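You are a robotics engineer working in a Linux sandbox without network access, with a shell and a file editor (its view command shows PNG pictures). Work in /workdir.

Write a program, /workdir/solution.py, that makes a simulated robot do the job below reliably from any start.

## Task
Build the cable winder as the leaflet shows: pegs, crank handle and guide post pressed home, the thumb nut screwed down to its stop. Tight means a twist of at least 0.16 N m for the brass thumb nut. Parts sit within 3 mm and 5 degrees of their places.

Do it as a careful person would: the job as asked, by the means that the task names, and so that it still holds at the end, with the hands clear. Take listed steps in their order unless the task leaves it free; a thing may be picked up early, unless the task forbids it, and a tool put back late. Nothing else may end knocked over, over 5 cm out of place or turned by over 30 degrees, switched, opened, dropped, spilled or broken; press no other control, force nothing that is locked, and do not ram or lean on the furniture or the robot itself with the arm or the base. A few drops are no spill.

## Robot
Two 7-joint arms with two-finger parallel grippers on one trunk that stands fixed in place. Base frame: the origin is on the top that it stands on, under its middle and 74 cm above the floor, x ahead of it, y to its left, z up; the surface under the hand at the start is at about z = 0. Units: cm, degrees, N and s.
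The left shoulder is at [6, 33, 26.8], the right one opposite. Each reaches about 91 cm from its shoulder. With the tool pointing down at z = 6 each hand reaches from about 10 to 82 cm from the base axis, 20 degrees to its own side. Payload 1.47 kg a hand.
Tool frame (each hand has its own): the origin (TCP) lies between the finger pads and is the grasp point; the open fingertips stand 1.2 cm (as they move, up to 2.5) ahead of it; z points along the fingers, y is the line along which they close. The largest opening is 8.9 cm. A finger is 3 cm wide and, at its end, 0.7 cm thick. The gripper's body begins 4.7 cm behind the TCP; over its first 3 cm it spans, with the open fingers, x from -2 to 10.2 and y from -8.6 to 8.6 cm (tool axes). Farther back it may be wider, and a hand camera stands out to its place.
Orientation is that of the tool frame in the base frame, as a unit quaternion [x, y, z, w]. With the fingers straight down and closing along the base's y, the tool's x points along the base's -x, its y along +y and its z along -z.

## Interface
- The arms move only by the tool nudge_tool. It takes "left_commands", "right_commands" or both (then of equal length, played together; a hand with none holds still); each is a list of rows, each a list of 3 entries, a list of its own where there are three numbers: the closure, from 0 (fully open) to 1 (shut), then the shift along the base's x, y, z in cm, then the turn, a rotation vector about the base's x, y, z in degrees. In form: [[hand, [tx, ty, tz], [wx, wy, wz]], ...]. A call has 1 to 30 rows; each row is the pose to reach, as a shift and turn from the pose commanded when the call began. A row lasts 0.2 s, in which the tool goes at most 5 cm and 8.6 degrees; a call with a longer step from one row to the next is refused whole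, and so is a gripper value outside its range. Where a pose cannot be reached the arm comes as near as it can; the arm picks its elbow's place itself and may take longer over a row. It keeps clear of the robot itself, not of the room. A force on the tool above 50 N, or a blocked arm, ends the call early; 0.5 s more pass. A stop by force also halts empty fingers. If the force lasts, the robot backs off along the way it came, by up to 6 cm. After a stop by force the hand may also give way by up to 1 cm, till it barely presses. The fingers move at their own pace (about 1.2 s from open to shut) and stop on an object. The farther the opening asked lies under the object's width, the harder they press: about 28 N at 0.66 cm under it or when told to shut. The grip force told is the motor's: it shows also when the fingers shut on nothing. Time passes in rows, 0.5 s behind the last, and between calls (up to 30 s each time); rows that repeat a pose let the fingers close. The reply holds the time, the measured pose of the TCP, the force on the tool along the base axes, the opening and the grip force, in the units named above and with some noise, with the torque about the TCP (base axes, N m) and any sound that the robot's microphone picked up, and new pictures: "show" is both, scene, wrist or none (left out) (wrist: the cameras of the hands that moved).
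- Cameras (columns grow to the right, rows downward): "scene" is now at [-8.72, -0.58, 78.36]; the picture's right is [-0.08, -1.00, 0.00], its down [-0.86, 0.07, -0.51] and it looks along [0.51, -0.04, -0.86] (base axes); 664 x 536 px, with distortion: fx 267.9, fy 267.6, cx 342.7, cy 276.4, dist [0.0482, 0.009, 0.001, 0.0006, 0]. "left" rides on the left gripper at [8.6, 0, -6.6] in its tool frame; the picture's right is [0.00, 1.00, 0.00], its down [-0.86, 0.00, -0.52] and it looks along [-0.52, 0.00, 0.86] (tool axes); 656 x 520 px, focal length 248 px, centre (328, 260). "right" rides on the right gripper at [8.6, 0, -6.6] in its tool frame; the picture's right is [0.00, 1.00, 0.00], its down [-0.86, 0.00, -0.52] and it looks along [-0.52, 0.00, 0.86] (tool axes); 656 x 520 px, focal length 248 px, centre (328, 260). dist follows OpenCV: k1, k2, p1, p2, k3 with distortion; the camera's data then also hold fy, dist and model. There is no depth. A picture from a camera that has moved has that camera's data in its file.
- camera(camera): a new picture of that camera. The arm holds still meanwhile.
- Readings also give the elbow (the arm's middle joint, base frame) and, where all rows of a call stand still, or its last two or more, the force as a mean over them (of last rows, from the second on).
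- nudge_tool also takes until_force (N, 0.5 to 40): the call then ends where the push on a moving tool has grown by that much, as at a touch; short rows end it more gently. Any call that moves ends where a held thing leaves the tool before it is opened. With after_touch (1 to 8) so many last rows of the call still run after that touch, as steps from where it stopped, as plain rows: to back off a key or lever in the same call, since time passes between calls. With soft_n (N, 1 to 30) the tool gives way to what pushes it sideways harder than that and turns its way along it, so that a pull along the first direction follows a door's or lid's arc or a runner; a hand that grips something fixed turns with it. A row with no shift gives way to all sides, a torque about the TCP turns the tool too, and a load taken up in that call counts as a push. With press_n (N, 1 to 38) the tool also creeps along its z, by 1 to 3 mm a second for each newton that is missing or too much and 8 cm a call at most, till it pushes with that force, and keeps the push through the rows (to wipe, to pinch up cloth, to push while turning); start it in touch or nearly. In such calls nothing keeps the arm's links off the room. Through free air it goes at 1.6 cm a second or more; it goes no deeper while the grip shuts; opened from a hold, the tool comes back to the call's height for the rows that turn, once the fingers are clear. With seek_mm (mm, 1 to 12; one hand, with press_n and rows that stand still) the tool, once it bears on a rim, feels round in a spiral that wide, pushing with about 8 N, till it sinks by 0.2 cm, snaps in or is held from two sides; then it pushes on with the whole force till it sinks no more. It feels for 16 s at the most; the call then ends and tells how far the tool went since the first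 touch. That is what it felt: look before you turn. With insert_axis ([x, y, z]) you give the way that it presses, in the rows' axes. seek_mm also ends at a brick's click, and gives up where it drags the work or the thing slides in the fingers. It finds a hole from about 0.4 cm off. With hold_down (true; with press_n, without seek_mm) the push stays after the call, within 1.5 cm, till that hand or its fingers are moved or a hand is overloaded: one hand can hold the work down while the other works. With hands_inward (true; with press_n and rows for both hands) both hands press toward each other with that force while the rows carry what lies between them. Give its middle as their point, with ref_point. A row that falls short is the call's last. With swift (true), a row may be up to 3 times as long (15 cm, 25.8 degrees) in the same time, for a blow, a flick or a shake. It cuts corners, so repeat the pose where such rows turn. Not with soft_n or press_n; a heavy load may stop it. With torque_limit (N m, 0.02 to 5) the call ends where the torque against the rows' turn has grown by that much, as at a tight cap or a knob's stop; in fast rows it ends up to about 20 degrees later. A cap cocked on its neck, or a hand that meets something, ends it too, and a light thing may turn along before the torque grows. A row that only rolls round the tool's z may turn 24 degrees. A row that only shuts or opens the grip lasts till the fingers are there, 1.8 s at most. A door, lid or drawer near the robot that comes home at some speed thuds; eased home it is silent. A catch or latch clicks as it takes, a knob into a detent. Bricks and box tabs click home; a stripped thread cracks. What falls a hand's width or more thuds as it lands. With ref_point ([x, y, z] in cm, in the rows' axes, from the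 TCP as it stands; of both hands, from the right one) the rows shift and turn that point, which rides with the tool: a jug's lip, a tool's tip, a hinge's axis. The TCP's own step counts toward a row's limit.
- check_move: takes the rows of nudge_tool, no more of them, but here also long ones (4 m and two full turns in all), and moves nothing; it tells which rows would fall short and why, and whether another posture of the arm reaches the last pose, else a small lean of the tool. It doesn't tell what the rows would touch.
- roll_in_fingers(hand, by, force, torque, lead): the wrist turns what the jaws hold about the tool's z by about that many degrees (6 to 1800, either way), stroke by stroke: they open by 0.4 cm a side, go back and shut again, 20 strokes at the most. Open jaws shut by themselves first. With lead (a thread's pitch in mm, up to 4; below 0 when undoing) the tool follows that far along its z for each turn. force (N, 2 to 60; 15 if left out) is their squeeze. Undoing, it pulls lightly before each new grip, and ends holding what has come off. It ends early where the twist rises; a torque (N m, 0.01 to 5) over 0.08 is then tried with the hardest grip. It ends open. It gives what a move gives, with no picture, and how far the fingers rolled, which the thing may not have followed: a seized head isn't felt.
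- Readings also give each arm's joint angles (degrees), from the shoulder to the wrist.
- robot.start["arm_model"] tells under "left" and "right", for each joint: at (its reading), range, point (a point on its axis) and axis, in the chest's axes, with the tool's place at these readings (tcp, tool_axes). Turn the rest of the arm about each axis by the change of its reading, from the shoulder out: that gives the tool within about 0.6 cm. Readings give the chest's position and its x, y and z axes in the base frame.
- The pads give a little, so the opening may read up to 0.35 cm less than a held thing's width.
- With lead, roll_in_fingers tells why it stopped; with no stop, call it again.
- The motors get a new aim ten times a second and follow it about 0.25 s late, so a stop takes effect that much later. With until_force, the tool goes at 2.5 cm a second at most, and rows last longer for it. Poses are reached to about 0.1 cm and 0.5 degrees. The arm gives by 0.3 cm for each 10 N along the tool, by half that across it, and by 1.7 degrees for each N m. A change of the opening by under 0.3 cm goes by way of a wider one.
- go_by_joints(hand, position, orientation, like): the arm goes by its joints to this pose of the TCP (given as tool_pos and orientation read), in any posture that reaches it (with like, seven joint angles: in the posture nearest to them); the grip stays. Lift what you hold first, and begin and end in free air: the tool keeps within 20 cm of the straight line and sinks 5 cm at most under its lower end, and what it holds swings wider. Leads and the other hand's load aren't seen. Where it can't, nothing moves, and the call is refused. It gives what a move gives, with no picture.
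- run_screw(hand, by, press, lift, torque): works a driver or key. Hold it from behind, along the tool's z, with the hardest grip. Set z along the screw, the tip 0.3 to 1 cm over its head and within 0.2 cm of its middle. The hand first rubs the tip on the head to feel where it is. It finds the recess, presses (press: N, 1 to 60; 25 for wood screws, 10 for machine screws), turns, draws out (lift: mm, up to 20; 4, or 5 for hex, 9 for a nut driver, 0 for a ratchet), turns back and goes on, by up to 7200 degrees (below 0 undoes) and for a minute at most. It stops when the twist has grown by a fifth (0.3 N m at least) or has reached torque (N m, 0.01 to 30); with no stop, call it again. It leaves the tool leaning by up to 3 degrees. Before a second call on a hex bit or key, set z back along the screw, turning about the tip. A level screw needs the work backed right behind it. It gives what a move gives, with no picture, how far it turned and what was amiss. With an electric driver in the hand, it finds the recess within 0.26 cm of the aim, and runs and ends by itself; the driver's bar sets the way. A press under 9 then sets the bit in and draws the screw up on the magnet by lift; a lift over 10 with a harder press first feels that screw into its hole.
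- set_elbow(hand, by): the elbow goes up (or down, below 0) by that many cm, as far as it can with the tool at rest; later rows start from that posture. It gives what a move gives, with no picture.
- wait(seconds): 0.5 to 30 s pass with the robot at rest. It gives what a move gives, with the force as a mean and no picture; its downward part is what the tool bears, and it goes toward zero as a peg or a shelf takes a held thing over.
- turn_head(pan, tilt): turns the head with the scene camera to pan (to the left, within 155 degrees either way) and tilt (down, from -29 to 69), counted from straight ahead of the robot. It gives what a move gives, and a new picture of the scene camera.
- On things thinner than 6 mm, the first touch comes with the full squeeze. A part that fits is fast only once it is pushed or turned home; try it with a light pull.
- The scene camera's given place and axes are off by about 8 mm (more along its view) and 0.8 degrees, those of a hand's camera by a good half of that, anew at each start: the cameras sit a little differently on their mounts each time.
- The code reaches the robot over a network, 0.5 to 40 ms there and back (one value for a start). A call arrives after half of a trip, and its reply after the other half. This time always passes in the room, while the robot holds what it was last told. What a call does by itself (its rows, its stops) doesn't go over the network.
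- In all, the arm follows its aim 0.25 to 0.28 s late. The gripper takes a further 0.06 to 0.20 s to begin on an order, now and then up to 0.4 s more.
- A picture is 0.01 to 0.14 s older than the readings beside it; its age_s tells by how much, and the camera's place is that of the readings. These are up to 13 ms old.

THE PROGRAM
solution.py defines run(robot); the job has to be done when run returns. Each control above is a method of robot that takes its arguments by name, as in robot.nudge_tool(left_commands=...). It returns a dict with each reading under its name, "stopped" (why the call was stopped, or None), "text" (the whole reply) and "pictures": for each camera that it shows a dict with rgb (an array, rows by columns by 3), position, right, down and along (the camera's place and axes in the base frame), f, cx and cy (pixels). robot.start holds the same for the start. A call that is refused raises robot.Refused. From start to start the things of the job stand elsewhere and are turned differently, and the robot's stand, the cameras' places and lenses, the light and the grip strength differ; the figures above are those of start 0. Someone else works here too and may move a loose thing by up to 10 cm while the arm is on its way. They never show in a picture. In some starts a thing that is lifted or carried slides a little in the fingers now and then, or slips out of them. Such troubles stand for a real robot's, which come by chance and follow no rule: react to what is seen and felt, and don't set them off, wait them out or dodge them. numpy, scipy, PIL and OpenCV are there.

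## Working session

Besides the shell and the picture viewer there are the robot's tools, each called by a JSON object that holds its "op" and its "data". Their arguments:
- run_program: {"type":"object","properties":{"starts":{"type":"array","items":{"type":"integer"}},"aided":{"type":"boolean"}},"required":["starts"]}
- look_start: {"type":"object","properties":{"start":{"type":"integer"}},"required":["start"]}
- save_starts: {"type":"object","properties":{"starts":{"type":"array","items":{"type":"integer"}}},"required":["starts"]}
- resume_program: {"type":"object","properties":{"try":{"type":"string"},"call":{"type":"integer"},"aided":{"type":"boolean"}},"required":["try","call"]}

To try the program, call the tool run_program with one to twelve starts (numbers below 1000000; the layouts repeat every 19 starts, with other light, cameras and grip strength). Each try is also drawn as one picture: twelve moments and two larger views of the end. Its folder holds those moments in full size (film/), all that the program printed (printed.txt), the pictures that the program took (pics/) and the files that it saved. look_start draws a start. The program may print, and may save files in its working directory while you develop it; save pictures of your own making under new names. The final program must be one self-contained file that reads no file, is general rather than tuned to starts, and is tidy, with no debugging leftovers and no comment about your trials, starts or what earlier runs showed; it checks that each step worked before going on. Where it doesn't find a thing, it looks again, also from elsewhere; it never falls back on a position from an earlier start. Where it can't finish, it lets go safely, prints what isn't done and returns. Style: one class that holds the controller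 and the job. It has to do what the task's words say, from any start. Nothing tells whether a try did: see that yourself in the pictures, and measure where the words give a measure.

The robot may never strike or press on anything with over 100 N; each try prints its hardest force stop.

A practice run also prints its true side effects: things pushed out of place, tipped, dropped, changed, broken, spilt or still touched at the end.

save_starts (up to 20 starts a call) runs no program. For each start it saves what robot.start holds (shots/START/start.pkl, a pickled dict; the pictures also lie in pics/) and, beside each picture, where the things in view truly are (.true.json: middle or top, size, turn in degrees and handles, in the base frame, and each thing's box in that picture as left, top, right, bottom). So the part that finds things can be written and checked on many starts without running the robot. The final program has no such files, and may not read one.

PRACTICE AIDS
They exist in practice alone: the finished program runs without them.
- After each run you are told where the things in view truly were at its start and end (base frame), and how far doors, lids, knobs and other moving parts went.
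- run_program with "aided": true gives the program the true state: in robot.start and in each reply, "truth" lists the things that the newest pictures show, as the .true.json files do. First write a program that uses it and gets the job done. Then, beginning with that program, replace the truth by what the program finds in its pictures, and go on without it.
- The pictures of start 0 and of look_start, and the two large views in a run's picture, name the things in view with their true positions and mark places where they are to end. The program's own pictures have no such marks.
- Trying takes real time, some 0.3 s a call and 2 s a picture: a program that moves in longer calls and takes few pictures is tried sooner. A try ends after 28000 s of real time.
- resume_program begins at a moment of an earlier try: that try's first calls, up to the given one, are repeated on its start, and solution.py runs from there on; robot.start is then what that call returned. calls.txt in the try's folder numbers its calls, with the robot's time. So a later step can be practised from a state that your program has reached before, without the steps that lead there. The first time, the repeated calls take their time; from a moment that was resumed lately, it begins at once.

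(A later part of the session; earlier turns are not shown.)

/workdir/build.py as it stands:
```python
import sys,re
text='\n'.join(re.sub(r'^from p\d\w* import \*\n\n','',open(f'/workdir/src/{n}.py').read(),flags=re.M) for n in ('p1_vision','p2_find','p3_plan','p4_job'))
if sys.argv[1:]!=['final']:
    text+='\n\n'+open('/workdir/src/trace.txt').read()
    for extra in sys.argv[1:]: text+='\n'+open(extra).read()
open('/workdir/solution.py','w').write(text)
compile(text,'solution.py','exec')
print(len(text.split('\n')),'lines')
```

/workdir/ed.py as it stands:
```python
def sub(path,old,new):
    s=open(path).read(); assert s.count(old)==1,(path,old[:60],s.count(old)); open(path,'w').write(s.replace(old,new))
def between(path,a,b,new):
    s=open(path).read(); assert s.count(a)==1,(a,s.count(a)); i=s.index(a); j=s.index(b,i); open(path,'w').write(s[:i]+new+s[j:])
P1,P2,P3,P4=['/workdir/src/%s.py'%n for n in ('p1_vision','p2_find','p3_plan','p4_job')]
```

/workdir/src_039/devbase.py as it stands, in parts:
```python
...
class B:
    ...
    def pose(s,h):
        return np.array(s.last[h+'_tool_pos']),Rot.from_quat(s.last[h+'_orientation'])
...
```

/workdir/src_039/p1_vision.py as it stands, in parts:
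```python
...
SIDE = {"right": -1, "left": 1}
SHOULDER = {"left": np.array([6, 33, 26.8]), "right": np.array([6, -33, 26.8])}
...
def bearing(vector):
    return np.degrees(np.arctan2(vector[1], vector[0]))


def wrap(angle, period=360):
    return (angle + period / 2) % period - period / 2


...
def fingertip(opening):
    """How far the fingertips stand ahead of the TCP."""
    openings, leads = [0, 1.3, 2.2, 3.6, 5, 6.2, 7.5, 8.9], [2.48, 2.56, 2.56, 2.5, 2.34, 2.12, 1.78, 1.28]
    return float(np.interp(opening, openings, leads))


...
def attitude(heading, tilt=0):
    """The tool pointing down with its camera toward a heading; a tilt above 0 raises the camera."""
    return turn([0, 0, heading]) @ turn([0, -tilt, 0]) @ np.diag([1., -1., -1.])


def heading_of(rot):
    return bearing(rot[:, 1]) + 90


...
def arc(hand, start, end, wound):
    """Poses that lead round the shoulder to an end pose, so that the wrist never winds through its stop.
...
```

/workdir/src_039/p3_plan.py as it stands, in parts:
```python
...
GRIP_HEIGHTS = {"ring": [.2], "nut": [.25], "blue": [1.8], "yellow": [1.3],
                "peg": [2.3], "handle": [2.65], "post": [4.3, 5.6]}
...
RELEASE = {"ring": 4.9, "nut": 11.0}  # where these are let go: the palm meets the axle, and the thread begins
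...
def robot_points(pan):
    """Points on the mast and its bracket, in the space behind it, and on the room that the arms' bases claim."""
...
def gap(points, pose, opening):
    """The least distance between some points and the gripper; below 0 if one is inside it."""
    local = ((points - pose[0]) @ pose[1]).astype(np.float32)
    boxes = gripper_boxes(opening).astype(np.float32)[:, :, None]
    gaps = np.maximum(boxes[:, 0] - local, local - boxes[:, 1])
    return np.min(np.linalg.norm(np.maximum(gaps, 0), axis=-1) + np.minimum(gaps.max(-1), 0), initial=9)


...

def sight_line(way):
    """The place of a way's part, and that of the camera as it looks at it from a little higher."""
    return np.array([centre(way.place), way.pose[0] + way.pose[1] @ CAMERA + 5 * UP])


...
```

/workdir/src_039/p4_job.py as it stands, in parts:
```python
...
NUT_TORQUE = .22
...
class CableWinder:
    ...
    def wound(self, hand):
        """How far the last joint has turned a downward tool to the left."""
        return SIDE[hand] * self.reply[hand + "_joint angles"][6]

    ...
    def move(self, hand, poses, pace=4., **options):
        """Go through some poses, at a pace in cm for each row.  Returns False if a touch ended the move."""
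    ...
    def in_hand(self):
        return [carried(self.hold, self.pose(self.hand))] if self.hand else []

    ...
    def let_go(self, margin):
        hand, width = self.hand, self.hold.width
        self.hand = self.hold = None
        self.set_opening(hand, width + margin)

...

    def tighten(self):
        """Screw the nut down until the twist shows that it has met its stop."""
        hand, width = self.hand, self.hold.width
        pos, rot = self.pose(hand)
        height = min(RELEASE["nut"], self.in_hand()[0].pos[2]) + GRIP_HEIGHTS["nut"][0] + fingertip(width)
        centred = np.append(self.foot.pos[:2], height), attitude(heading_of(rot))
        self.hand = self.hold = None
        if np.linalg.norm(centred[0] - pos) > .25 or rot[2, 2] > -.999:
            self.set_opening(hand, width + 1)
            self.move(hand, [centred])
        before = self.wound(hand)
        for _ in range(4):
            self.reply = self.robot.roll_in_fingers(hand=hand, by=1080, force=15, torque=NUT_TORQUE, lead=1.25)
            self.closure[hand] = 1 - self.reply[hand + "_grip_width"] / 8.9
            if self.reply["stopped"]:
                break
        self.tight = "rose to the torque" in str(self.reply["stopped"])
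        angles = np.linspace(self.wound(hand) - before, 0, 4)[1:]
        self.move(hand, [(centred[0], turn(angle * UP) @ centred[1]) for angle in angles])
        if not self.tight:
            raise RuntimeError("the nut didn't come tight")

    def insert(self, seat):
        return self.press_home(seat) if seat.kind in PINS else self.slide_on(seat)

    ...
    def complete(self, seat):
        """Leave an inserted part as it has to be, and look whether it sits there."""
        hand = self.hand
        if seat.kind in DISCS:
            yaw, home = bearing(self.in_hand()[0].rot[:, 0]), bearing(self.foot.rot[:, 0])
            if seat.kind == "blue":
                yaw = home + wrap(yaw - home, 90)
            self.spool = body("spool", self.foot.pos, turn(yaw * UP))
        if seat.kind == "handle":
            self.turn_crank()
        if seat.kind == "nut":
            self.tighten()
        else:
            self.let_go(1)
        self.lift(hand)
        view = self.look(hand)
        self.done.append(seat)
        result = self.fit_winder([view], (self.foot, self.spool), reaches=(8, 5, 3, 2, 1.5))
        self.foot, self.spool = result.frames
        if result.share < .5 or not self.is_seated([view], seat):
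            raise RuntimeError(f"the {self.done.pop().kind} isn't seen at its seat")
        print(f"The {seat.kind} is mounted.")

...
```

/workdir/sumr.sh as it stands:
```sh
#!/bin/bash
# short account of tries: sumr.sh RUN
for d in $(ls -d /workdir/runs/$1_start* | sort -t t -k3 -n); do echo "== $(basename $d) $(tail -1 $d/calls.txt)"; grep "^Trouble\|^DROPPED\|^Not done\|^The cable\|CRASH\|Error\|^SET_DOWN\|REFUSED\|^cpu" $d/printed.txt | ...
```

```bash
cd /workdir && cat > e5.py <<'EOF'
from ed import *
between(P4,"    def tighten(self):","    def insert(self, seat):",'''    def tighten(self, seat):
        """Screw the nut down until the twist shows its stop, and a fresh grip turns it no farther."""
        hand, height = self.hand, self.in_hand()[0].pos[2]
        above = GRIP_HEIGHTS["nut"][0] + fingertip(self.hold.width)
        self.let_go(1)
        for _ in range(6):
            pos = np.append(self.foot.pos[:2], np.clip(height, seat.z, RELEASE["nut"]) + above)
            start = pos, sweep_start(hand, pos, robot_points(self.reply["head pan, tilt"][0]))
            self.move(hand, arc(hand, self.pose(hand), start, self.wound(hand)))
            self.reply = self.robot.roll_in_fingers(hand=hand, by=1080, force=15, torque=NUT_TORQUE, lead=1.25)
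            self.closure[hand] = 1 - self.reply[hand + "_grip_width"] / 8.9
            height, stopped = self.pose(hand)[0][2] - above, self.reply["stopped"]
            if stopped and "rose to the torque" not in stopped:
                break
            self.tight = bool(stopped) and self.reply["fingers rolled"] < 45
            if self.tight:
                return
        raise RuntimeError("the nut didn't come tight")

''')
sub(P4,"            self.tighten()\n","            self.tighten(seat)\n")
sub(P3,"def sight_line(way):",'''def sweep_start(hand, pos, solid):
    """The attitude from which the tool's half turn to the right keeps best away from some points."""
    def merit(swing):
        poses = [(pos, attitude(outward + swing - angle)) for angle in range(0, 181, 15)]
        return min(5, *(gap(solid, pose, 4.5) for pose in poses)) - abs(swing - 90) / 100

    outward = bearing(pos - SHOULDER[hand])
    return attitude(outward + max(range(45, 136, 15), key=merit))


def sight_line(way):''')
sub('/workdir/src/trace.txt',"r.get('heard') or '')","r.get('heard') or '',*([r.get('fingers rolled'),r.get('strokes'),r[h+'_joint angles']] if name[:4]=='roll' else []))")
EOF
PYTHONPATH=/workdir python3 e5.py && python3 build.py && cd src && python3 -c "
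from p3_plan import *
import time
for pos in ([26.7,-37.1],[13.3,5.2],[12.9,-5.2],[16.5,-.4],[25,3]):
  for hand in SIDE:
    p=np.array([*pos,13.7]); t=time.time(); s=robot_points(0); r=sweep_start(hand,p,s); h=heading_of(r)
    print(pos,hand,'%.0f'%wrap(h-bearing(p-SHOULDER[hand])),np.round([gap(s,(p,attitude(h-a)),4.5) for a in range(-90,271,15)],1),'%.2f'%(time.time()-t))
"
```

```text
1724 lines
[26.7, -37.1] right 90 [5.5 5.3 6.2 8.2 8.9 8.5 8.7 8.5 8.9 9.  9.  9.  9.  9.  9.  9.  8.9 8.5
 8.7 8.5 8.9 8.2 6.3 5.3 5.5] 0.70
[26.7, -37.1] left 90 [8.8 8.5 8.6 8.5 9.  9.  9.  9.  9.  9.  9.  9.  8.8 8.5 8.6 8.5 9.  7.9
 6.  5.3 5.5 5.4 6.5 8.6 8.8] 0.75
[13.3, 5.2] right 90 [4.3 4.6 3.7 2.4 2.7 2.5 4.2 4.5 4.3 4.4 4.6 4.4 4.3 4.6 5.2 5.9 6.4 5.8
 5.1 4.5 4.3 4.4 4.6 4.4 4.3] 0.66
[13.3, 5.2] left 135 [4.4 4.3 4.5 4.6 4.3 4.4 4.8 5.5 6.1 6.2 5.6 4.9 4.4 4.3 4.5 4.6 4.3 4.4
 4.8 3.2 2.5 2.6 2.8 4.9 4.4] 0.67
[12.9, -5.2] right 45 [4.  4.4 2.6 2.2 2.2 2.7 4.5 4.  3.9 4.2 4.2 3.9 4.  4.4 5.1 5.8 5.8 5.2
 4.5 4.  3.9 4.2 4.2 3.9 4. ] 0.68
[12.9, -5.2] left 90 [3.9 4.  4.2 4.1 3.9 4.1 4.7 5.4 6.  5.6 4.9 4.3 3.9 4.  4.2 4.1 3.9 4.1
 3.9 2.2 2.3 2.1 3.4 4.3 3.9] 0.67
[16.5, -0.4] right 75 [6.9 7.1 5.8 4.7 4.9 4.8 6.1 7.  6.8 6.8 6.9 6.8 6.9 7.1 7.6 8.2 8.6 7.9
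 7.4 7.  6.8 6.8 6.9 6.8 6.9] 0.67
[16.5, -0.4] left 90 [6.8 6.9 6.8 6.8 7.  7.4 7.9 8.6 8.2 7.6 7.1 6.9 6.8 6.9 6.8 6.8 7.  6.4
 4.9 4.9 4.7 5.5 7.1 6.9 6.8] 0.66
[25, 3] right 90 [9. 9. 9. 9. 9. 9. 9. 9. 9. 9. 9. 9. 9. 9. 9. 9. 9. 9. 9. 9. 9. 9. 9. 9.
 9.] 0.67
[25, 3] left 90 [9. 9. 9. 9. 9. 9. 9. 9. 9. 9. 9. 9. 9. 9. 9. 9. 9. 9. 9. 9. 9. 9. 9. 9.
 9.] 0.67
```

```bash
cd /workdir && cat > e6.py <<'EOF'
from ed import *
sub(P4,'''        self.let_go(1)
        for _ in range(6):
            pos = np.append(self.foot.pos[:2], np.clip(height, seat.z, RELEASE["nut"]) + above)
            start = pos, sweep_start(hand, pos, robot_points(self.reply["head pan, tilt"][0]))
            self.move(hand, arc(hand, self.pose(hand), start, self.wound(hand)))
''','''        rot = sweep_start(hand, self.pose(hand)[0], robot_points(self.reply["head pan, tilt"][0]))
        self.let_go(1)
        for _ in range(6):
            pos = np.append(self.foot.pos[:2], np.clip(height, seat.z, RELEASE["nut"]) + above)
            self.move(hand, arc(hand, self.pose(hand), (pos, rot), self.wound(hand)))
''')
EOF
PYTHONPATH=/workdir python3 e6.py && python3 build.py
```

```text
1724 lines
```

{"op": "run_program", "data": {"starts": [404,405,400,401,408,410,24,214], "aided": true}}

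```text
start 404: the program ran to its end; ended at 1182 s after 553 calls; force stops 0; side effects: none; picture: runs/042_start404/film.png
truly, at the start (base frame, cm): winder foot middle [21.0, -36.2, 5.8], turned 180.0 degrees; orange bearing ring middle [36.6, -41.6, 0.6], turned -46.0 degrees; blue disc middle [14.5, -17.8, 1.6], turned -147.0 degrees; yellow disc middle [33.0, -13.9, 1.3], turned -179.0 degrees; winding peg middle [35.0, -21.6, 2.7], turned 160.0 degrees; winding peg middle [39.1, -36.1, 2.7], turned -45.0 degrees; winding peg middle [9.7, -59.7, 2.7], turned -35.0 degrees; winding peg middle [35.8, -29.9, 2.7], turned 9.0 degrees; brass thumb nut middle [45.7, -45.7, 0.7], turned 129.0 degrees; red crank handle middle [48.2, -33.3, 2.7], turned 176.0 degrees; black guide post middle [18.4, -44.8, 3.6], turned -148.0 degrees; purple cell middle [47.7, 11.5, 3.5], turned 90.0 degrees; ceramic fuse middle [42.8, 5.5, 2.0], turned 90.0 degrees; black fuse cap middle [41.5, -1.5, 1.3], turned 90.0 degrees; purple cell middle [43.9, 11.5, 3.5], turned -90.0 degrees; green blanking plug middle [39.8, 12.0, 2.4], turned 90.0 degrees
truly, at the end (base frame, cm): winder foot middle [24.1, -36.8, 5.8], turned 180.0 degrees; blue disc middle [26.5, -36.8, 4.6], turned -179.0 degrees; yellow disc middle [26.5, -36.8, 8.9], turned -180.0 degrees; winding peg middle [29.5, -36.8, 5.9], turned 129.0 degrees; winding peg middle [26.5, -39.8, 5.9], turned -63.0 degrees; winding peg middle [26.5, -33.8, 5.9], turned 41.0 degrees; brass thumb nut middle [26.5, -36.8, 10.9], turned 144.0 degrees; red crank handle middle [24.1, -34.4, 10.4], turned 176.0 degrees; peg block middle [31.5, -54.5, 0.9], turned -90.0 degrees; small parts block middle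 [33.0, 64.5, 1.0], turned -90.0 degrees; cable winder leaflet middle [61.3, -39.3, 13.3], turned -93.0 degrees; battery case middle [29.5, 88.0, 1.1], turned -90.0 degrees; plug block middle [42.8, 26.0, 1.8], turned -90.0 degrees; orange case lid middle [42.0, 88.0, 0.9], turned -90.0 degrees; silver battery charger middle [39.8, 21.0, 3.4], turned 90.0 degrees
6 t1172 nudge r 8 [18.13, -38.38, 8.4] F [-2.0, 0.7, 10.9] w 1.78 19.2 e51 press_n=13  snap
   547 t1174 nudge r 3 [18.13, -38.39, 8.39] F [0.2, 0.6, 0.3] w 2.77 0.0 e51  
   548 t1176 nudge r 7 [18.09, -38.21, 17.03] F [0.0, -0.2, 0.0] w 2.77 0.1 e47  
   549 t1177 nudge r 1 [18.1, -38.21, 17.02] F [0.7, 0.2, 0.3] w 2.77 0.0 e47 show=wrist  
  * is_seated ('post', True, array([0.02, 0.  , 0.04, 0.  ])) ['0.77/105']
The post is mounted.
  * complete [ 26.52 -36.67] 179.5 spool -179.8 ['0.77/105']
FINISH 
RECOVER 
   550 t1178 nudge r 3 [18.1, -38.21, 17.02] F [-0.3, 0.3, 0.5] w 2.77 0.1 e47  
   551 t1179 nudge r 1 [18.11, -38.2, 17.56] F [1.3, 0.0, 0.6] w 2.77 0.1 e47  
   553 t1182 nudge r 13 [29.92, -55.98, 30.12] F [-0.2, 0.2, -0.3] w 2.77 0.1 e54  
The cable winder is built.
cpu 202

start 405: the program ran to its end; ended at 756 s after 350 calls; force stops 0; side effects: none; picture: runs/042_start405/film.png
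truly, at the start (base frame, cm): winder foot middle [25.6, 2.2, 5.8], turned 130.0 degrees; orange bearing ring middle [43.3, -1.4, 0.6], turned -176.0 degrees; blue disc middle [27.5, 24.3, 1.6], turned 161.0 degrees; yellow disc middle [41.8, 23.7, 1.3], turned -98.0 degrees; winding peg middle [39.3, -8.5, 2.7], turned -41.0 degrees; winding peg middle [43.8, -9.6, 2.7], turned 138.0 degrees; winding peg middle [37.3, -0.5, 2.7], turned 111.0 degrees; winding peg middle [41.6, -26.8, 2.7], turned 161.0 degrees; brass thumb nut middle [41.0, 10.7, 0.7], turned 171.0 degrees; red crank handle middle [47.8, -15.0, 2.7], turned -100.0 degrees; black guide post middle [22.9, -10.8, 3.6], turned 76.0 degrees; peg block middle [31.5, -19.5, 0.9], turned -90.0 degrees; black fuse cap middle [41.5, 33.5, 1.3], turned 90.0 degrees; cable winder leaflet middle [62.6, -1.0, 13.3], turned -92.0 degrees; ceramic fuse middle [42.8, 40.5, 2.0], turned 90.0 degrees; purple cell middle [43.9, 46.5, 3.5], turned -90.0 degrees
truly, at the end (base frame, cm): winder foot middle [25.6, 2.2, 5.8], turned 130.0 degrees; blue disc middle [27.1, 0.3, 4.6], turned 128.0 degrees; yellow disc middle [27.1, 0.3, 8.9], turned 129.0 degrees; winding peg middle [29.0, -2.1, 5.9], turned -46.0 degrees; winding peg middle [24.8, -1.6, 5.9], turned 127.0 degrees; winding peg middle [29.5, 2.1, 5.9], turned 109.0 degrees; winding peg middle [25.3, 2.6, 5.9], turned -144.0 degrees; brass thumb nut middle [27.1, 0.3, 10.9], turned 143.0 degrees; red crank handle middle [27.5, 3.8, 10.4], turned -41.0 degrees; black guide post middle [21.8, 6.8, 4.2], turned 85.0 degrees; silver battery charger middle [39.8, 56.0, 3.4], turned 90.0 degrees; green blanking plug middle [39.8, 47.0, 2.4], turned 90.0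 degrees; purple cell middle [43.9, 46.5, 3.5], turned -90.0 degrees; plug block middle [42.8, 61.0, 1.8], turned -90.0 degrees; purple cell middle [47.7, 46.5, 3.5], turned 90.0 degrees; black fuse cap middle [41.5, 33.5, 1.3], turned 90.0 degrees
 e55 press_n=13  snap
   343 t742 nudge r 3 [21.82, 6.81, 7.45] F [0.0, -0.7, -0.7] w 2.78 0.1 e55  
   344 t744 nudge r 7 [21.75, 6.61, 17.01] F [0.0, -0.1, -0.6] w 2.78 0.0 e56  
   345 t745 nudge r 1 [21.75, 6.64, 17.0] F [0.4, 0.1, -0.7] w 2.78 0.1 e56 show=wrist  
  * is_seated ('post', True, array([ 0.  , -0.  ,  0.06, -0.  ])) ['0.93/90']
The post is mounted.
  * complete [27.21  0.25] 129.3 spool 128.2 ['0.93/90']
FINISH 
RECOVER 
   346 t747 nudge r 3 [21.75, 6.64, 17.0] F [-0.2, -0.2, 0.1] w 2.78 0.0 e56  
   347 t748 nudge r 1 [21.77, 6.71, 17.54] F [-0.2, 0.1, -0.2] w 2.78 0.1 e56  
   349 t752 nudge r 20 [36.09, -32.31, 24.9] F [0.9, 0.1, 0.0] w 2.78 0.1 e54  
   350 t756 nudge r 14 [29.85, -56.06, 29.89] F [-0.9, 0.2, -0.6] w 2.78 0.0 e55  
The cable winder is built.
cpu 53

start 400: the program ran to its end; ended at 713 s after 351 calls; force stops 0; side effects: none; picture: runs/042_start400/film.png
truly, at the start (base frame, cm): winder foot middle [22.6, -1.8, 5.8], turned -97.0 degrees; orange bearing ring middle [34.1, 7.3, 0.6], turned 159.0 degrees; blue disc middle [18.8, 15.5, 1.6], turned 9.0 degrees; yellow disc middle [42.1, 17.7, 1.3], turned -140.0 degrees; winding peg middle [14.3, -22.8, 2.7], turned 157.0 degrees; winding peg middle [43.1, -17.7, 2.7], turned -173.0 degrees; winding peg middle [28.8, -13.1, 2.7], turned 119.0 degrees; brass thumb nut middle [47.4, -11.5, 0.7], turned -162.0 degrees; red crank handle middle [45.2, -30.3, 2.7], turned -128.0 degrees; black guide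 post middle [42.1, -11.6, 3.6], turned -120.0 degrees; cable winder leaflet middle [62.4, -4.0, 13.3], turned -90.0 degrees; peg block middle [31.5, -24.5, 0.9], turned -90.0 degrees; black fuse cap middle [41.5, 28.5, 1.3], turned 90.0 degrees; ceramic fuse middle [42.8, 35.5, 2.0], turned 90.0 degrees; purple cell middle [43.9, 41.5, 3.5], turned -90.0 degrees; purple cell middle [47.7, 41.5, 3.5], turned 90.0 degrees
truly, at the end (base frame, cm): winder foot middle [22.5, -1.8, 5.8], turned -97.0 degrees; blue disc middle [22.9, 0.6, 4.6], turned -8.0 degrees; yellow disc middle [22.9, 0.6, 8.9], turned -98.0 degrees; winding peg middle [25.8, 0.2, 5.9], turned 149.0 degrees; winding peg middle [19.9, 1.0, 5.9], turned -130.0 degrees; winding peg middle [22.4, -2.4, 5.9], turned 107.0 degrees; winding peg middle [23.3, 3.6, 5.9], turned -18.0 degrees; brass thumb nut middle [22.8, 0.6, 10.9], turned -128.0 degrees; red crank handle middle [20.2, -1.4, 10.4], turned -61.0 degrees; black guide post middle [21.9, -7.7, 4.2], turned -97.0 degrees; silver battery charger middle [39.8, 51.0, 3.4], turned 90.0 degrees; plug block middle [42.8, 56.0, 1.8], turned -90.0 degrees; green blanking plug middle [39.8, 42.0, 2.4], turned 90.0 degrees; purple cell middle [43.9, 41.5, 3.5], turned -90.0 degrees; purple cell middle [47.7, 41.5, 3.5], turned 90.0 degrees; ceramic fuse middle [42.8, 35.5, 2.0], turned 90.0 degrees
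6 press_n=13  snap
   344 t703 nudge r 3 [21.89, -7.69, 7.38] F [0.0, 0.1, -0.4] w 2.79 0.0 e56  
   345 t705 nudge r 7 [21.81, -7.73, 17.01] F [-0.1, 0.3, -1.3] w 2.79 0.0 e54  
   346 t705 nudge r 1 [21.83, -7.7, 17.0] F [0.6, 1.0, -0.4] w 2.79 0.0 e54 show=wrist  
  * is_seated ('post', True, array([ 0.01,  0.01, -0.25, -0.  ])) ['0.86/78']
The post is mounted.
  * complete [22.91  0.57] -97.2 spool -98.0 ['0.86/78']
FINISH 
RECOVER 
   347 t707 nudge r 3 [21.82, -7.7, 17.0] F [-0.5, -0.1, -0.1] w 2.79 0.2 e54  
   348 t708 nudge r 1 [21.86, -7.73, 17.5] F [-1.2, -0.9, -0.4] w 2.79 0.1 e54  
   350 t712 nudge r 20 [31.07, -53.64, 29.46] F [0.1, -1.0, 0.2] w 2.79 0.1 e55  
   351 t713 nudge r 2 [30.15, -56.02, 29.97] F [-0.8, 0.7, 0.0] w 2.79 0.1 e55  
The cable winder is built.
cpu 54

start 401: the program ran to its end; ended at 834 s after 402 calls; force stops 0; side effects: none; picture: runs/042_start401/film.png
truly, at the start (base frame, cm): winder foot middle [12.8, -2.8, 5.8], turned 93.0 degrees; orange bearing ring middle [30.5, 1.6, 0.6], turned 98.0 degrees; blue disc middle [14.9, 18.6, 1.6], turned 145.0 degrees; yellow disc middle [35.4, 21.9, 1.3], turned 103.0 degrees; winding peg middle [44.5, -18.7, 2.7], turned 133.0 degrees; winding peg middle [26.4, 5.7, 2.7], turned -148.0 degrees; winding peg middle [25.7, 22.7, 2.7], turned -40.0 degrees; winding peg middle [39.9, 2.1, 2.7], turned 31.0 degrees; brass thumb nut middle [24.7, -34.4, 0.7], turned -103.0 degrees; red crank handle middle [34.7, -22.9, 2.7], turned 141.0 degrees; black guide post middle [37.2, -4.9, 3.6], turned -104.0 degrees; cable winder leaflet middle [56.1, 6.0, 13.3], turned -91.0 degrees; peg block middle [26.5, -19.5, 0.9], turned -90.0 degrees; black fuse cap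 middle [36.5, 33.5, 1.3], turned 90.0 degrees; ceramic fuse middle [37.8, 40.5, 2.0], turned 90.0 degrees
truly, at the end (base frame, cm): winder foot middle [12.8, -2.8, 5.8], turned 92.0 degrees; blue disc middle [12.8, -5.3, 4.6], turned -177.0 degrees; yellow disc middle [12.8, -5.3, 8.9], turned 93.0 degrees; winding peg middle [15.8, -5.1, 5.9], turned -180.0 degrees; winding peg middle [9.8, -5.5, 5.9], turned -117.0 degrees; winding peg middle [13.0, -8.3, 5.9], turned -96.0 degrees; winding peg middle [12.6, -2.3, 5.9], turned 61.0 degrees; brass thumb nut middle [12.9, -5.2, 10.9], turned -118.0 degrees; red crank handle middle [15.1, -2.7, 10.4], turned -172.0 degrees; black guide post middle [12.6, 3.2, 4.2], turned -72.0 degrees; silver battery charger middle [34.8, 56.0, 3.4], turned 90.0 degrees; green blanking plug middle [34.8, 47.0, 2.4], turned 90.0 degrees; purple cell middle [38.9, 46.5, 3.5], turned -90.0 degrees; plug block middle [37.8, 61.0, 1.8], turned -90.0 degrees; purple cell middle [42.7, 46.5, 3.5], turned 90.0 degrees; charging bar leaflet middle [57.8, 59.0, 13.3], turned -90.0 degrees
 e56 show=wrist  
   394 t819 nudge l 16 [39.88, 12.63, 23.04] F [0.2, 0.0, -0.6] w 0.6 0.0 e55  
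   395 t819 nudge l 1 [39.89, 12.62, 23.03] F [-0.4, 0.3, 0.5] w 0.6 0.0 e55 show=wrist  
   397 t824 nudge l 18 [28.14, 20.68, 22.95] F [-0.5, -0.2, -0.2] w 0.6 0.1 e52  
   398 t824 nudge l 1 [28.14, 20.66, 22.94] F [-0.1, -0.2, 0.5] w 0.6 0.0 e52 show=wrist  
  * is_seated ('post', True, array([ 0.08,  0.04,  0.09, -0.  ])) ['0.70/382']
  * take_stock missing []; block[ 26.52 -19.55   0.  ] ['0.89/1182']
FINISH 
RECOVER 
   399 t829 nudge l 3 [28.14, 20.66, 22.95] F [0.1, -0.2, 0.5] w 0.6 0.1 e52  
   400 t830 nudge l 1 [28.14, 20.66, 22.95] F [-0.2, -0.1, 0.8] w 0.6 0.0 e52  
   402 t834 nudge l 13 [29.95, 55.86, 29.94] F [0.1, -0.2, 0.3] w 0.6 0.1 e50  
The cable winder is built.
cpu 67

start 408: the program ran to its end; ended at 816 s after 359 calls; force stops 0; side effects: none; picture: runs/042_start408/film.png
truly, at the start (base frame, cm): winder foot middle [12.9, 2.8, 5.8], turned -98.0 degrees; orange bearing ring middle [35.5, -12.2, 0.6], turned 77.0 degrees; blue disc middle [41.9, 5.2, 1.6], turned 29.0 degrees; yellow disc middle [29.4, 18.2, 1.3], turned 173.0 degrees; winding peg middle [29.5, -12.7, 2.7], turned 21.0 degrees; winding peg middle [48.6, -13.5, 2.7], turned -56.0 degrees; winding peg middle [49.0, -19.2, 2.7], turned -99.0 degrees; winding peg middle [11.1, -16.7, 2.7], turned 168.0 degrees; brass thumb nut middle [46.4, -31.4, 0.7], turned -82.0 degrees; red crank handle middle [17.2, -13.7, 2.7], turned -133.0 degrees; black guide post middle [23.1, -12.2, 3.6], turned -40.0 degrees; peg block middle [31.5, -24.5, 0.9], turned -90.0 degrees; cable winder leaflet middle [61.9, -8.8, 13.3], turned -89.0 degrees; black fuse cap middle [41.5, 28.5, 1.3], turned 90.0 degrees; ceramic fuse middle [42.8, 35.5, 2.0], turned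 90.0 degrees
truly, at the end (base frame, cm): winder foot middle [12.9, 2.8, 5.8], turned -98.0 degrees; blue disc middle [13.3, 5.2, 4.6], turned -10.0 degrees; yellow disc middle [13.3, 5.2, 8.9], turned -100.0 degrees; winding peg middle [16.3, 4.7, 5.9], turned 14.0 degrees; winding peg middle [12.8, 2.2, 5.9], turned 142.0 degrees; brass thumb nut middle [13.3, 5.1, 10.9], turned -40.0 degrees; red crank handle middle [10.6, 3.2, 10.4], turned -92.0 degrees; black guide post middle [12.2, -3.3, 4.2], turned -49.0 degrees; silver battery charger middle [39.8, 51.0, 3.4], turned 90.0 degrees; plug block middle [42.8, 56.0, 1.8], turned -90.0 degrees; green blanking plug middle [39.8, 42.0, 2.4], turned 90.0 degrees; purple cell middle [43.9, 41.5, 3.5], turned -90.0 degrees; purple cell middle [47.7, 41.5, 3.5], turned 90.0 degrees; charging bar leaflet middle [62.8, 54.0, 13.3], turned -90.0 degrees; black fuse cap middle [41.5, 28.5, 1.3], turned 90.0 degrees; peg block middle [31.5, -24.5, 0.9], turned -90.0 degrees
54 press_n=13  snap
   352 t804 nudge l 3 [12.43, -3.59, 7.81] F [-0.5, 0.5, -0.4] w 2.71 0.0 e54  
   353 t806 nudge l 7 [12.28, -3.53, 17.19] F [-0.5, 0.3, -0.7] w 2.71 0.1 e56  
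   354 t807 nudge l 1 [12.28, -3.53, 17.19] F [0.4, -0.1, 0.0] w 2.71 0.0 e56 show=wrist  
  * is_seated ('post', True, array([ 0.01,  0.  , -0.18,  0.  ])) ['0.88/84']
The post is mounted.
  * complete [13.24  5.21] -97.9 spool -99.5 ['0.88/84']
FINISH 
RECOVER 
   355 t809 nudge l 3 [12.28, -3.53, 17.19] F [-0.1, 0.0, 0.2] w 2.71 0.0 e56  
   356 t809 nudge l 1 [12.32, -3.4, 17.55] F [-0.4, 0.7, -0.8] w 2.71 0.0 e56  
   358 t815 nudge l 20 [33.27, 49.6, 28.14] F [0.3, 0.1, -0.3] w 2.71 0.0 e55  
   359 t816 nudge l 3 [29.8, 56.11, 29.94] F [0.6, -0.6, -0.6] w 2.71 0.1 e55  
The cable winder is built.
cpu 53

start 410: the program ran to its end; ended at 724 s after 365 calls; force stops 0; side effects: none; picture: runs/042_start410/film.png
truly, at the start (base frame, cm): winder foot middle [18.9, 0.1, 5.8], turned 12.0 degrees; orange bearing ring middle [34.2, 8.6, 0.6], turned -123.0 degrees; blue disc middle [24.3, 14.1, 1.6], turned -9.0 degrees; yellow disc middle [38.1, 19.1, 1.3], turned -100.0 degrees; winding peg middle [40.7, 10.4, 2.7], turned -95.0 degrees; winding peg middle [31.7, -29.0, 2.7], turned 108.0 degrees; winding peg middle [18.0, -9.4, 2.7], turned 44.0 degrees; winding peg middle [32.3, 0.3, 2.7], turned -145.0 degrees; brass thumb nut middle [43.1, 0.0, 0.7], turned -179.0 degrees; red crank handle middle [7.5, -15.5, 2.7], turned -74.0 degrees; black guide post middle [11.3, -20.2, 3.6], turned 110.0 degrees; peg block middle [26.5, -19.5, 0.9], turned -90.0 degrees; cable winder leaflet middle [57.0, 4.9, 13.3], turned -90.0 degrees; black fuse cap middle [36.5, 33.5, 1.3], turned 90.0 degrees; ceramic fuse middle [37.8, 40.5, 2.0], turned 90.0 degrees; purple cell middle [38.9, 46.5, 3.5], turned -90.0 degrees
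truly, at the end (base frame, cm): winder foot middle [18.9, 0.1, 5.8], turned 12.0 degrees; blue disc middle [16.5, -0.4, 4.6], turned -77.0 degrees; yellow disc middle [16.5, -0.4, 8.9], turned 13.0 degrees; winding peg middle [19.4, 0.4, 5.9], turned -124.0 degrees; winding peg middle [15.8, 2.6, 5.9], turned 120.0 degrees; winding peg middle [13.6, -1.0, 5.9], turned 7.0 degrees; winding peg middle [17.2, -3.3, 5.9], turned -161.0 degrees; brass thumb nut middle [16.5, -0.4, 10.9], turned -150.0 degrees; red crank handle middle [19.4, -2.2, 10.4], turned -67.0 degrees; black guide post middle [24.8, 1.4, 4.2], turned 138.0 degrees; silver battery charger middle [34.8, 56.0, 3.4], turned 90.0 degrees; green blanking plug middle [34.8, 47.0, 2.4], turned 90.0 degrees; purple cell middle [38.9, 46.5, 3.5], turned -90.0 degrees; plug block middle [37.8, 61.0, 1.8], turned -90.0 degrees; purple cell middle [42.7, 46.5, 3.5], turned 90.0 degrees; charging bar leaflet middle [57.8, 59.0, 13.3], turned -90.0 degrees
d by as much 
   358 t712 nudge l 8 [25.05, 1.41, 7.77] F [-2.3, 3.3, 13.5] w 1.77 19.3 e56 press_n=13  snap
   359 t714 nudge l 3 [25.04, 1.43, 7.77] F [0.7, -0.4, -0.3] w 2.73 0.0 e56  
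   360 t716 nudge l 7 [25.09, 1.44, 17.11] F [0.4, 0.3, 0.7] w 2.73 0.1 e57  
   361 t717 nudge l 1 [25.07, 1.41, 17.11] F [-0.1, 0.2, -0.7] w 2.73 0.0 e56 show=wrist  
  * is_seated ('post', True, array([-0.  ,  0.  ,  0.01,  0.  ])) ['0.62/97']
The post is mounted.
  * complete [16.47 -0.41] 12.1 spool 12.7 ['0.62/97']
FINISH 
RECOVER 
   362 t718 nudge l 3 [25.07, 1.42, 17.1] F [0.3, 0.6, 0.0] w 2.73 0.0 e56  
   363 t719 nudge l 1 [25.04, 1.42, 17.41] F [0.5, 0.8, -0.1] w 2.73 0.0 e56  
   365 t724 nudge l 19 [29.88, 55.93, 29.97] F [0.7, 0.8, -0.3] w 2.73 0.0 e54  
The cable winder is built.
cpu 57

start 24: the program ran to its end; ended at 963 s after 483 calls; force stops 0; side effects: none; picture: runs/042_start24/film.png
truly, at the start (base frame, cm): winder foot middle [20.9, -36.2, 5.8], turned 180.0 degrees; orange bearing ring middle [36.5, -41.6, 0.6], turned -46.0 degrees; blue disc middle [14.5, -17.8, 1.6], turned -147.0 degrees; yellow disc middle [33.0, -13.9, 1.3], turned -179.0 degrees; winding peg middle [35.0, -21.7, 2.7], turned 160.0 degrees; winding peg middle [39.1, -36.2, 2.7], turned -45.0 degrees; winding peg middle [9.7, -59.8, 2.7], turned -35.0 degrees; winding peg middle [35.7, -29.9, 2.7], turned 9.0 degrees; brass thumb nut middle [45.7, -45.7, 0.7], turned 129.0 degrees; red crank handle middle [48.2, -33.3, 2.7], turned 176.0 degrees; black guide post middle [18.4, -44.8, 3.6], turned -148.0 degrees; purple cell middle [47.7, 11.5, 3.5], turned 90.0 degrees; ceramic fuse middle [42.8, 5.5, 2.0], turned 90.0 degrees; purple cell middle [43.9, 11.5, 3.5], turned -90.0 degrees; black fuse cap middle [41.5, -1.5, 1.3], turned 90.0 degrees; green blanking plug middle [39.8, 12.0, 2.4], turned 90.0 degrees
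truly, at the end (base frame, cm): winder foot middle [24.0, -37.0, 5.8], turned -180.0 degrees; blue disc middle [26.5, -37.0, 4.6], turned 179.0 degrees; yellow disc middle [26.5, -37.0, 8.9], turned 180.0 degrees; winding peg middle [26.5, -34.0, 5.9], turned 132.0 degrees; winding peg middle [26.4, -40.0, 5.9], turned -63.0 degrees; winding peg middle [23.5, -37.0, 5.9], turned 39.0 degrees; winding peg middle [29.5, -37.1, 5.9], turned -8.0 degrees; brass thumb nut middle [26.4, -37.0, 10.9], turned 146.0 degrees; red crank handle middle [24.1, -34.6, 10.4], turned 171.0 degrees; black guide post middle [18.0, -37.1, 4.2], turned -119.0 degrees; peg block middle [31.5, -54.5, 0.9], turned -90.0 degrees; small parts block middle [33.0, 64.5, 1.0], turned -90.0 degrees; cable winder leaflet middle [61.3, -39.3, 13.3], turned -93.0 degrees; battery case middle [29.5, 88.0, 1.1], turned -90.0 degrees; plug block middle [42.8, 26.0, 1.8], turned -90.0 degrees; orange case lid middle [42.0, 88.0, 0.9], turned -90.0 degrees
 
   476 t953 nudge r 8 [18.05, -37.66, 9.18] F [-1.8, 0.2, 10.9] w 1.8 18.2 e51 press_n=13  snap
   477 t955 nudge r 3 [18.05, -37.66, 9.18] F [0.3, -0.8, 0.5] w 2.75 0.1 e51  
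   478 t957 nudge r 6 [18.1, -37.37, 17.21] F [0.1, -0.3, -0.2] w 2.75 0.0 e47  
   479 t958 nudge r 1 [18.11, -37.38, 17.19] F [0.1, -0.9, 0.0] w 2.75 0.0 e48 show=wrist  
  * is_seated ('post', True, array([0.01, 0.  , 0.02, 0.  ])) ['0.92/106']
The post is mounted.
  * complete [ 26.55 -36.92] -179.7 spool 178.5 ['0.92/106']
FINISH 
RECOVER 
   480 t959 nudge r 3 [18.1, -37.38, 17.19] F [0.6, 0.5, 0.0] w 2.75 0.0 e48  
   481 t960 nudge r 1 [18.0, -37.45, 17.5] F [0.2, 0.8, -1.2] w 2.75 0.0 e47  
   483 t963 nudge r 13 [29.86, -56.01, 30.25] F [0.8, -0.5, 0.2] w 2.75 0.1 e54  
The cable winder is built.
cpu 72

start 214: the program ran to its end; ended at 789 s after 371 calls; force stops 0; side effects: none; picture: runs/042_start214/film.png
truly, at the start (base frame, cm): winder foot middle [21.0, -36.2, 5.8], turned 180.0 degrees; orange bearing ring middle [36.6, -41.6, 0.6], turned -46.0 degrees; blue disc middle [14.5, -17.8, 1.6], turned -147.0 degrees; yellow disc middle [33.0, -13.9, 1.3], turned -179.0 degrees; winding peg middle [35.0, -21.6, 2.7], turned 160.0 degrees; winding peg middle [39.1, -36.1, 2.7], turned -45.0 degrees; winding peg middle [9.7, -59.7, 2.7], turned -35.0 degrees; winding peg middle [35.8, -29.9, 2.7], turned 9.0 degrees; brass thumb nut middle [45.7, -45.7, 0.7], turned 129.0 degrees; red crank handle middle [48.2, -33.3, 2.7], turned 176.0 degrees; black guide post middle [18.4, -44.8, 3.6], turned -148.0 degrees; black fuse cap middle [41.5, -1.5, 1.3], turned 90.0 degrees; ceramic fuse middle [42.8, 5.5, 2.0], turned 90.0 degrees; purple cell middle [43.9, 11.5, 3.5], turned -90.0 degrees; green blanking plug middle [39.8, 12.0, 2.4], turned 90.0 degrees; purple cell middle [47.7, 11.5, 3.5], turned 90.0 degrees
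truly, at the end (base frame, cm): winder foot middle [24.1, -36.9, 5.8], turned 178.0 degrees; orange bearing ring middle [26.5, -37.0, 2.4], turned -50.0 degrees; blue disc middle [26.5, -37.0, 4.6], turned -180.0 degrees; yellow disc middle [26.5, -37.0, 8.9], turned -180.0 degrees; winding peg middle [23.5, -37.0, 5.9], turned 112.0 degrees; winding peg middle [26.5, -40.0, 5.9], turned -63.0 degrees; winding peg middle [29.5, -37.0, 5.9], turned -5.0 degrees; brass thumb nut middle [26.5, -37.0, 10.9], turned 138.0 degrees; red crank handle middle [24.1, -34.6, 10.4], turned 177.0 degrees; black guide post middle [18.1, -36.8, 4.2], turned -119.0 degrees; peg block middle [31.5, -54.5, 0.9], turned -90.0 degrees; small parts block middle [33.0, 64.5, 1.0], turned -90.0 degrees; cable winder leaflet middle [61.3, -39.3, 13.3], turned -93.0 degrees; battery case middle [29.5, 88.0, 1.1], turned -90.0 degrees; plug block middle [42.8, 26.0, 1.8], turned -90.0 degrees; silver battery charger middle [39.8, 21.0, 3.4], turned 90.0 degrees
4 t780 nudge r 8 [18.03, -37.55, 9.17] F [-1.6, 1.8, 12.1] w 1.8 21.6 e51 press_n=13  snap
   365 t782 nudge r 3 [18.03, -37.55, 9.17] F [-0.3, 0.6, -0.5] w 2.75 0.0 e51  
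   366 t783 nudge r 6 [17.97, -37.5, 17.15] F [-0.5, -0.4, -0.1] w 2.75 0.0 e47  
   367 t784 nudge r 1 [17.98, -37.5, 17.12] F [-0.2, 0.2, -0.1] w 2.75 0.0 e47 show=wrist  
  * is_seated ('post', True, array([ 0.01,  0.01, -0.1 ,  0.  ])) ['0.89/94']
The post is mounted.
  * complete [ 26.52 -36.87] 178.2 spool 180.0 ['0.89/94']
FINISH 
RECOVER 
   368 t786 nudge r 3 [17.98, -37.5, 17.12] F [-0.5, -0.2, 0.7] w 2.75 0.2 e47  
   369 t786 nudge r 1 [17.95, -37.45, 17.54] F [-0.4, 0.2, -0.9] w 2.75 0.0 e47  
   371 t789 nudge r 13 [30.05, -55.91, 30.01] F [1.0, 0.0, 0.7] w 2.75 0.1 e54  
The cable winder is built.
cpu 78
```

```bash
cd /workdir && ./sumr.sh 042; grep -h " roll_ " runs/042_start*/printed.txt | sed 's/F \[.*\] w.* e\([0-9]*\) by=1080 force=15 torque=0.22 lead=1.25/e\1/' | cut -c1-170
```

```text
== 042_start24 483 962.9 s nudge_tool
      1 Trouble: the right hand was stopped in row 8 (right hand): the held thing left the tool; the commanded pose is now the measured one.
      1 Trouble: the right hand was stopped in row 9 (right hand): the held thing left the tool; the commanded pose is now the measured one.
      1 The cable winder is built.
      1 cpu 72
   seeks 6, aligns 22
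== 042_start214 371 789.3 s nudge_tool
      1 The cable winder is built.
      1 cpu 78
   seeks 4, aligns 21
== 042_start400 351 713.0 s nudge_tool
      1 The cable winder is built.
      1 cpu 54
   seeks 1, aligns 20
== 042_start401 402 834.0 s nudge_tool
      1 Trouble: the left hand was stopped in row 8 (left hand): the held thing left the tool; the commanded pose is now the measured one.
      1 Trouble: the post isn't seen at its seat.
      1 The cable winder is built.
      1 cpu 67
   seeks 4, aligns 20
== 042_start404 553 1182.5 s nudge_tool
      1 Trouble: the winder isn't where it was.
      1 Trouble: the right hand was stopped in row 1 (right hand): the held thing left the tool; the commanded pose is now the measured one.
      1 SET_DOWN 
      2 Trouble: the winder isn't where it was.
      1 The cable winder is built.
      1 cpu 202
   seeks 4, aligns 28
== 042_start405 350 755.5 s nudge_tool
      1 The cable winder is built.
      1 cpu 53
   seeks 5, aligns 21
== 042_start408 359 815.8 s nudge_tool
      1 The cable winder is built.
      1 cpu 53
   seeks 4, aligns 20
== 042_start410 365 723.6 s nudge_tool
      1 The cable winder is built.
      1 cpu 57
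   seeks 1, aligns 20
   306 t602 roll_ r 0 [26.46, -37.01, 13.23] e48   1080.0 7 [-24.3, -54.1, 14.5, 173.2, 14.2, 60.7, 79.0]
   309 t683 roll_ r 0 [26.51, -36.96, 12.81] e49 the twist at the wrist rose to the torque asked for  1042.0 8 [-11.7, -51.8, 1.1, 173.7, 0.7, 58.4, 29.0]
   311 t700 roll_ r 0 [26.45, -36.97, 12.92] e47 the twist at the wrist rose to the torque asked for  2.0 2 [9.0, -55.5, -23.0, 173.1, -21.6, 61.8, -61.5]
   415 t780 roll_ r 0 [26.47, -36.98, 13.37] e48   1050.0 7 [-25.2, -54.3, 16.4, 172.8, 14.9, 61.3, 48.9]
   418 t851 roll_ r 0 [26.43, -36.98, 12.93] e48   1080.0 7 [-24.9, -54.3, 15.4, 173.7, 15.3, 60.2, 78.6]
   421 t872 roll_ r 0 [26.47, -37.08, 12.79] e47 the twist at the wrist rose to the torque asked for  32.0 2 [13.7, -56.9, -28.8, 172.7, -26.8, 63.4, -89.0]
   283 t524 roll_ r 0 [22.85, 0.6, 13.46] e56   1080.0 7 [14.8, -14.0, 48.4, 143.2, 13.5, 47.9, 80.0]
   286 t601 roll_ r 0 [22.81, 0.59, 13.03] e56 the twist at the wrist rose to the torque asked for  1036.0 8 [25.1, -12.4, 38.6, 144.9, 10.0, 44.9, 12.9]
   288 t617 roll_ r 0 [22.81, 0.61, 13.05] e57 the twist at the wrist rose to the torque asked for  0.0 2 [38.6, -10.5, 24.8, 144.7, 6.1, 45.0, -95.2]
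   303 t588 roll_ l 0 [12.83, -5.29, 13.29] e57   1080.0 7 [56.1, -7.0, 23.7, 140.7, 3.9, 47.0, -93.5]
   306 t667 roll_ l 0 [12.84, -5.26, 12.72] e57 the twist at the wrist rose to the torque asked for  1048.0 8 [47.1, -8.0, 32.9, 142.3, 5.5, 44.5, -41.3]
   309 t686 roll_ l 0 [12.88, -5.26, 12.99] e56 the twist at the wrist rose to the torque asked for  18.0 2 [36.9, -9.5, 42.8, 142.1, 9.0, 45.2, 63.2]
   317 t679 roll_ r 0 [26.45, -36.83, 13.43] e47   1080.0 7 [-26.4, -56.3, 18.7, 173.3, 17.2, 61.8, 77.2]
   320 t758 roll_ r 0 [26.5, -36.83, 13.11] e48 the twist at the wrist rose to the torque asked for  1041.0 8 [-12.0, -53.6, 1.8, 174.1, 1.6, 58.8, 30.1]
   323 t776 roll_ r 0 [26.46, -36.93, 13.06] e47 the twist at the wrist rose to the torque asked for  1.0 2 [10.1, -55.5, -23.7, 172.7, -22.2, 62.6, -65.1]
   279 t556 roll_ l 0 [27.13, 0.35, 13.26] e56   1080.0 7 [36.8, -7.6, 20.0, 141.7, 4.2, 45.6, -94.4]
   282 t635 roll_ l 0 [27.1, 0.33, 12.72] e57 the twist at the wrist rose to the torque asked for  1054.0 8 [34.2, -7.7, 23.0, 143.1, 4.4, 43.3, -52.4]
   285 t653 roll_ l 0 [27.05, 0.28, 12.98] e56 the twist at the wrist rose to the torque asked for  1.0 2 [22.9, -8.3, 34.1, 142.0, 7.0, 45.1, 82.1]
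   267 t533 roll_ r 0 [13.2, 5.1, 13.46] e42   730.0 8 [170.3, 60.7, -102.7, 136.6, 60.9, 77.1, 9.4]
   270 t615 roll_ r 0 [13.3, 5.14, 13.11] e49   794.0 8 [175.2, 42.9, -101.2, 138.3, 48.0, 62.7, -97.1]
   272 t684 roll_ r 0 [13.24, 5.12, 12.76] e49 the twist at the wrist rose to the torque asked for  639.0 8 [174.7, 43.0, -100.6, 138.5, 48.7, 62.5, -52.3]
   274 t699 roll_ r 0 [13.22, 5.16, 13.02] e49 the twist at the wrist rose to the torque asked for  2.0 2 [174.6, 44.7, -101.1, 138.3, 50.0, 63.9, -98.6]
   262 t514 roll_ r 0 [16.55, -0.38, 13.43] e56   1080.0 7 [34.7, -21.0, 37.4, 150.6, 17.8, 47.3, 91.2]
   265 t593 roll_ r 0 [16.53, -0.38, 13.09] e56 the twist at the wrist rose to the torque asked for  1042.0 8 [36.4, -19.0, 36.0, 149.8, 14.9, 47.5, 36.7]
   268 t610 roll_ r 0 [16.5, -0.35, 13.05] e56 the twist at the wrist rose to the torque asked for  2.0 2 [53.9, -16.8, 18.6, 150.8, 7.3, 45.5, -71.6]
```

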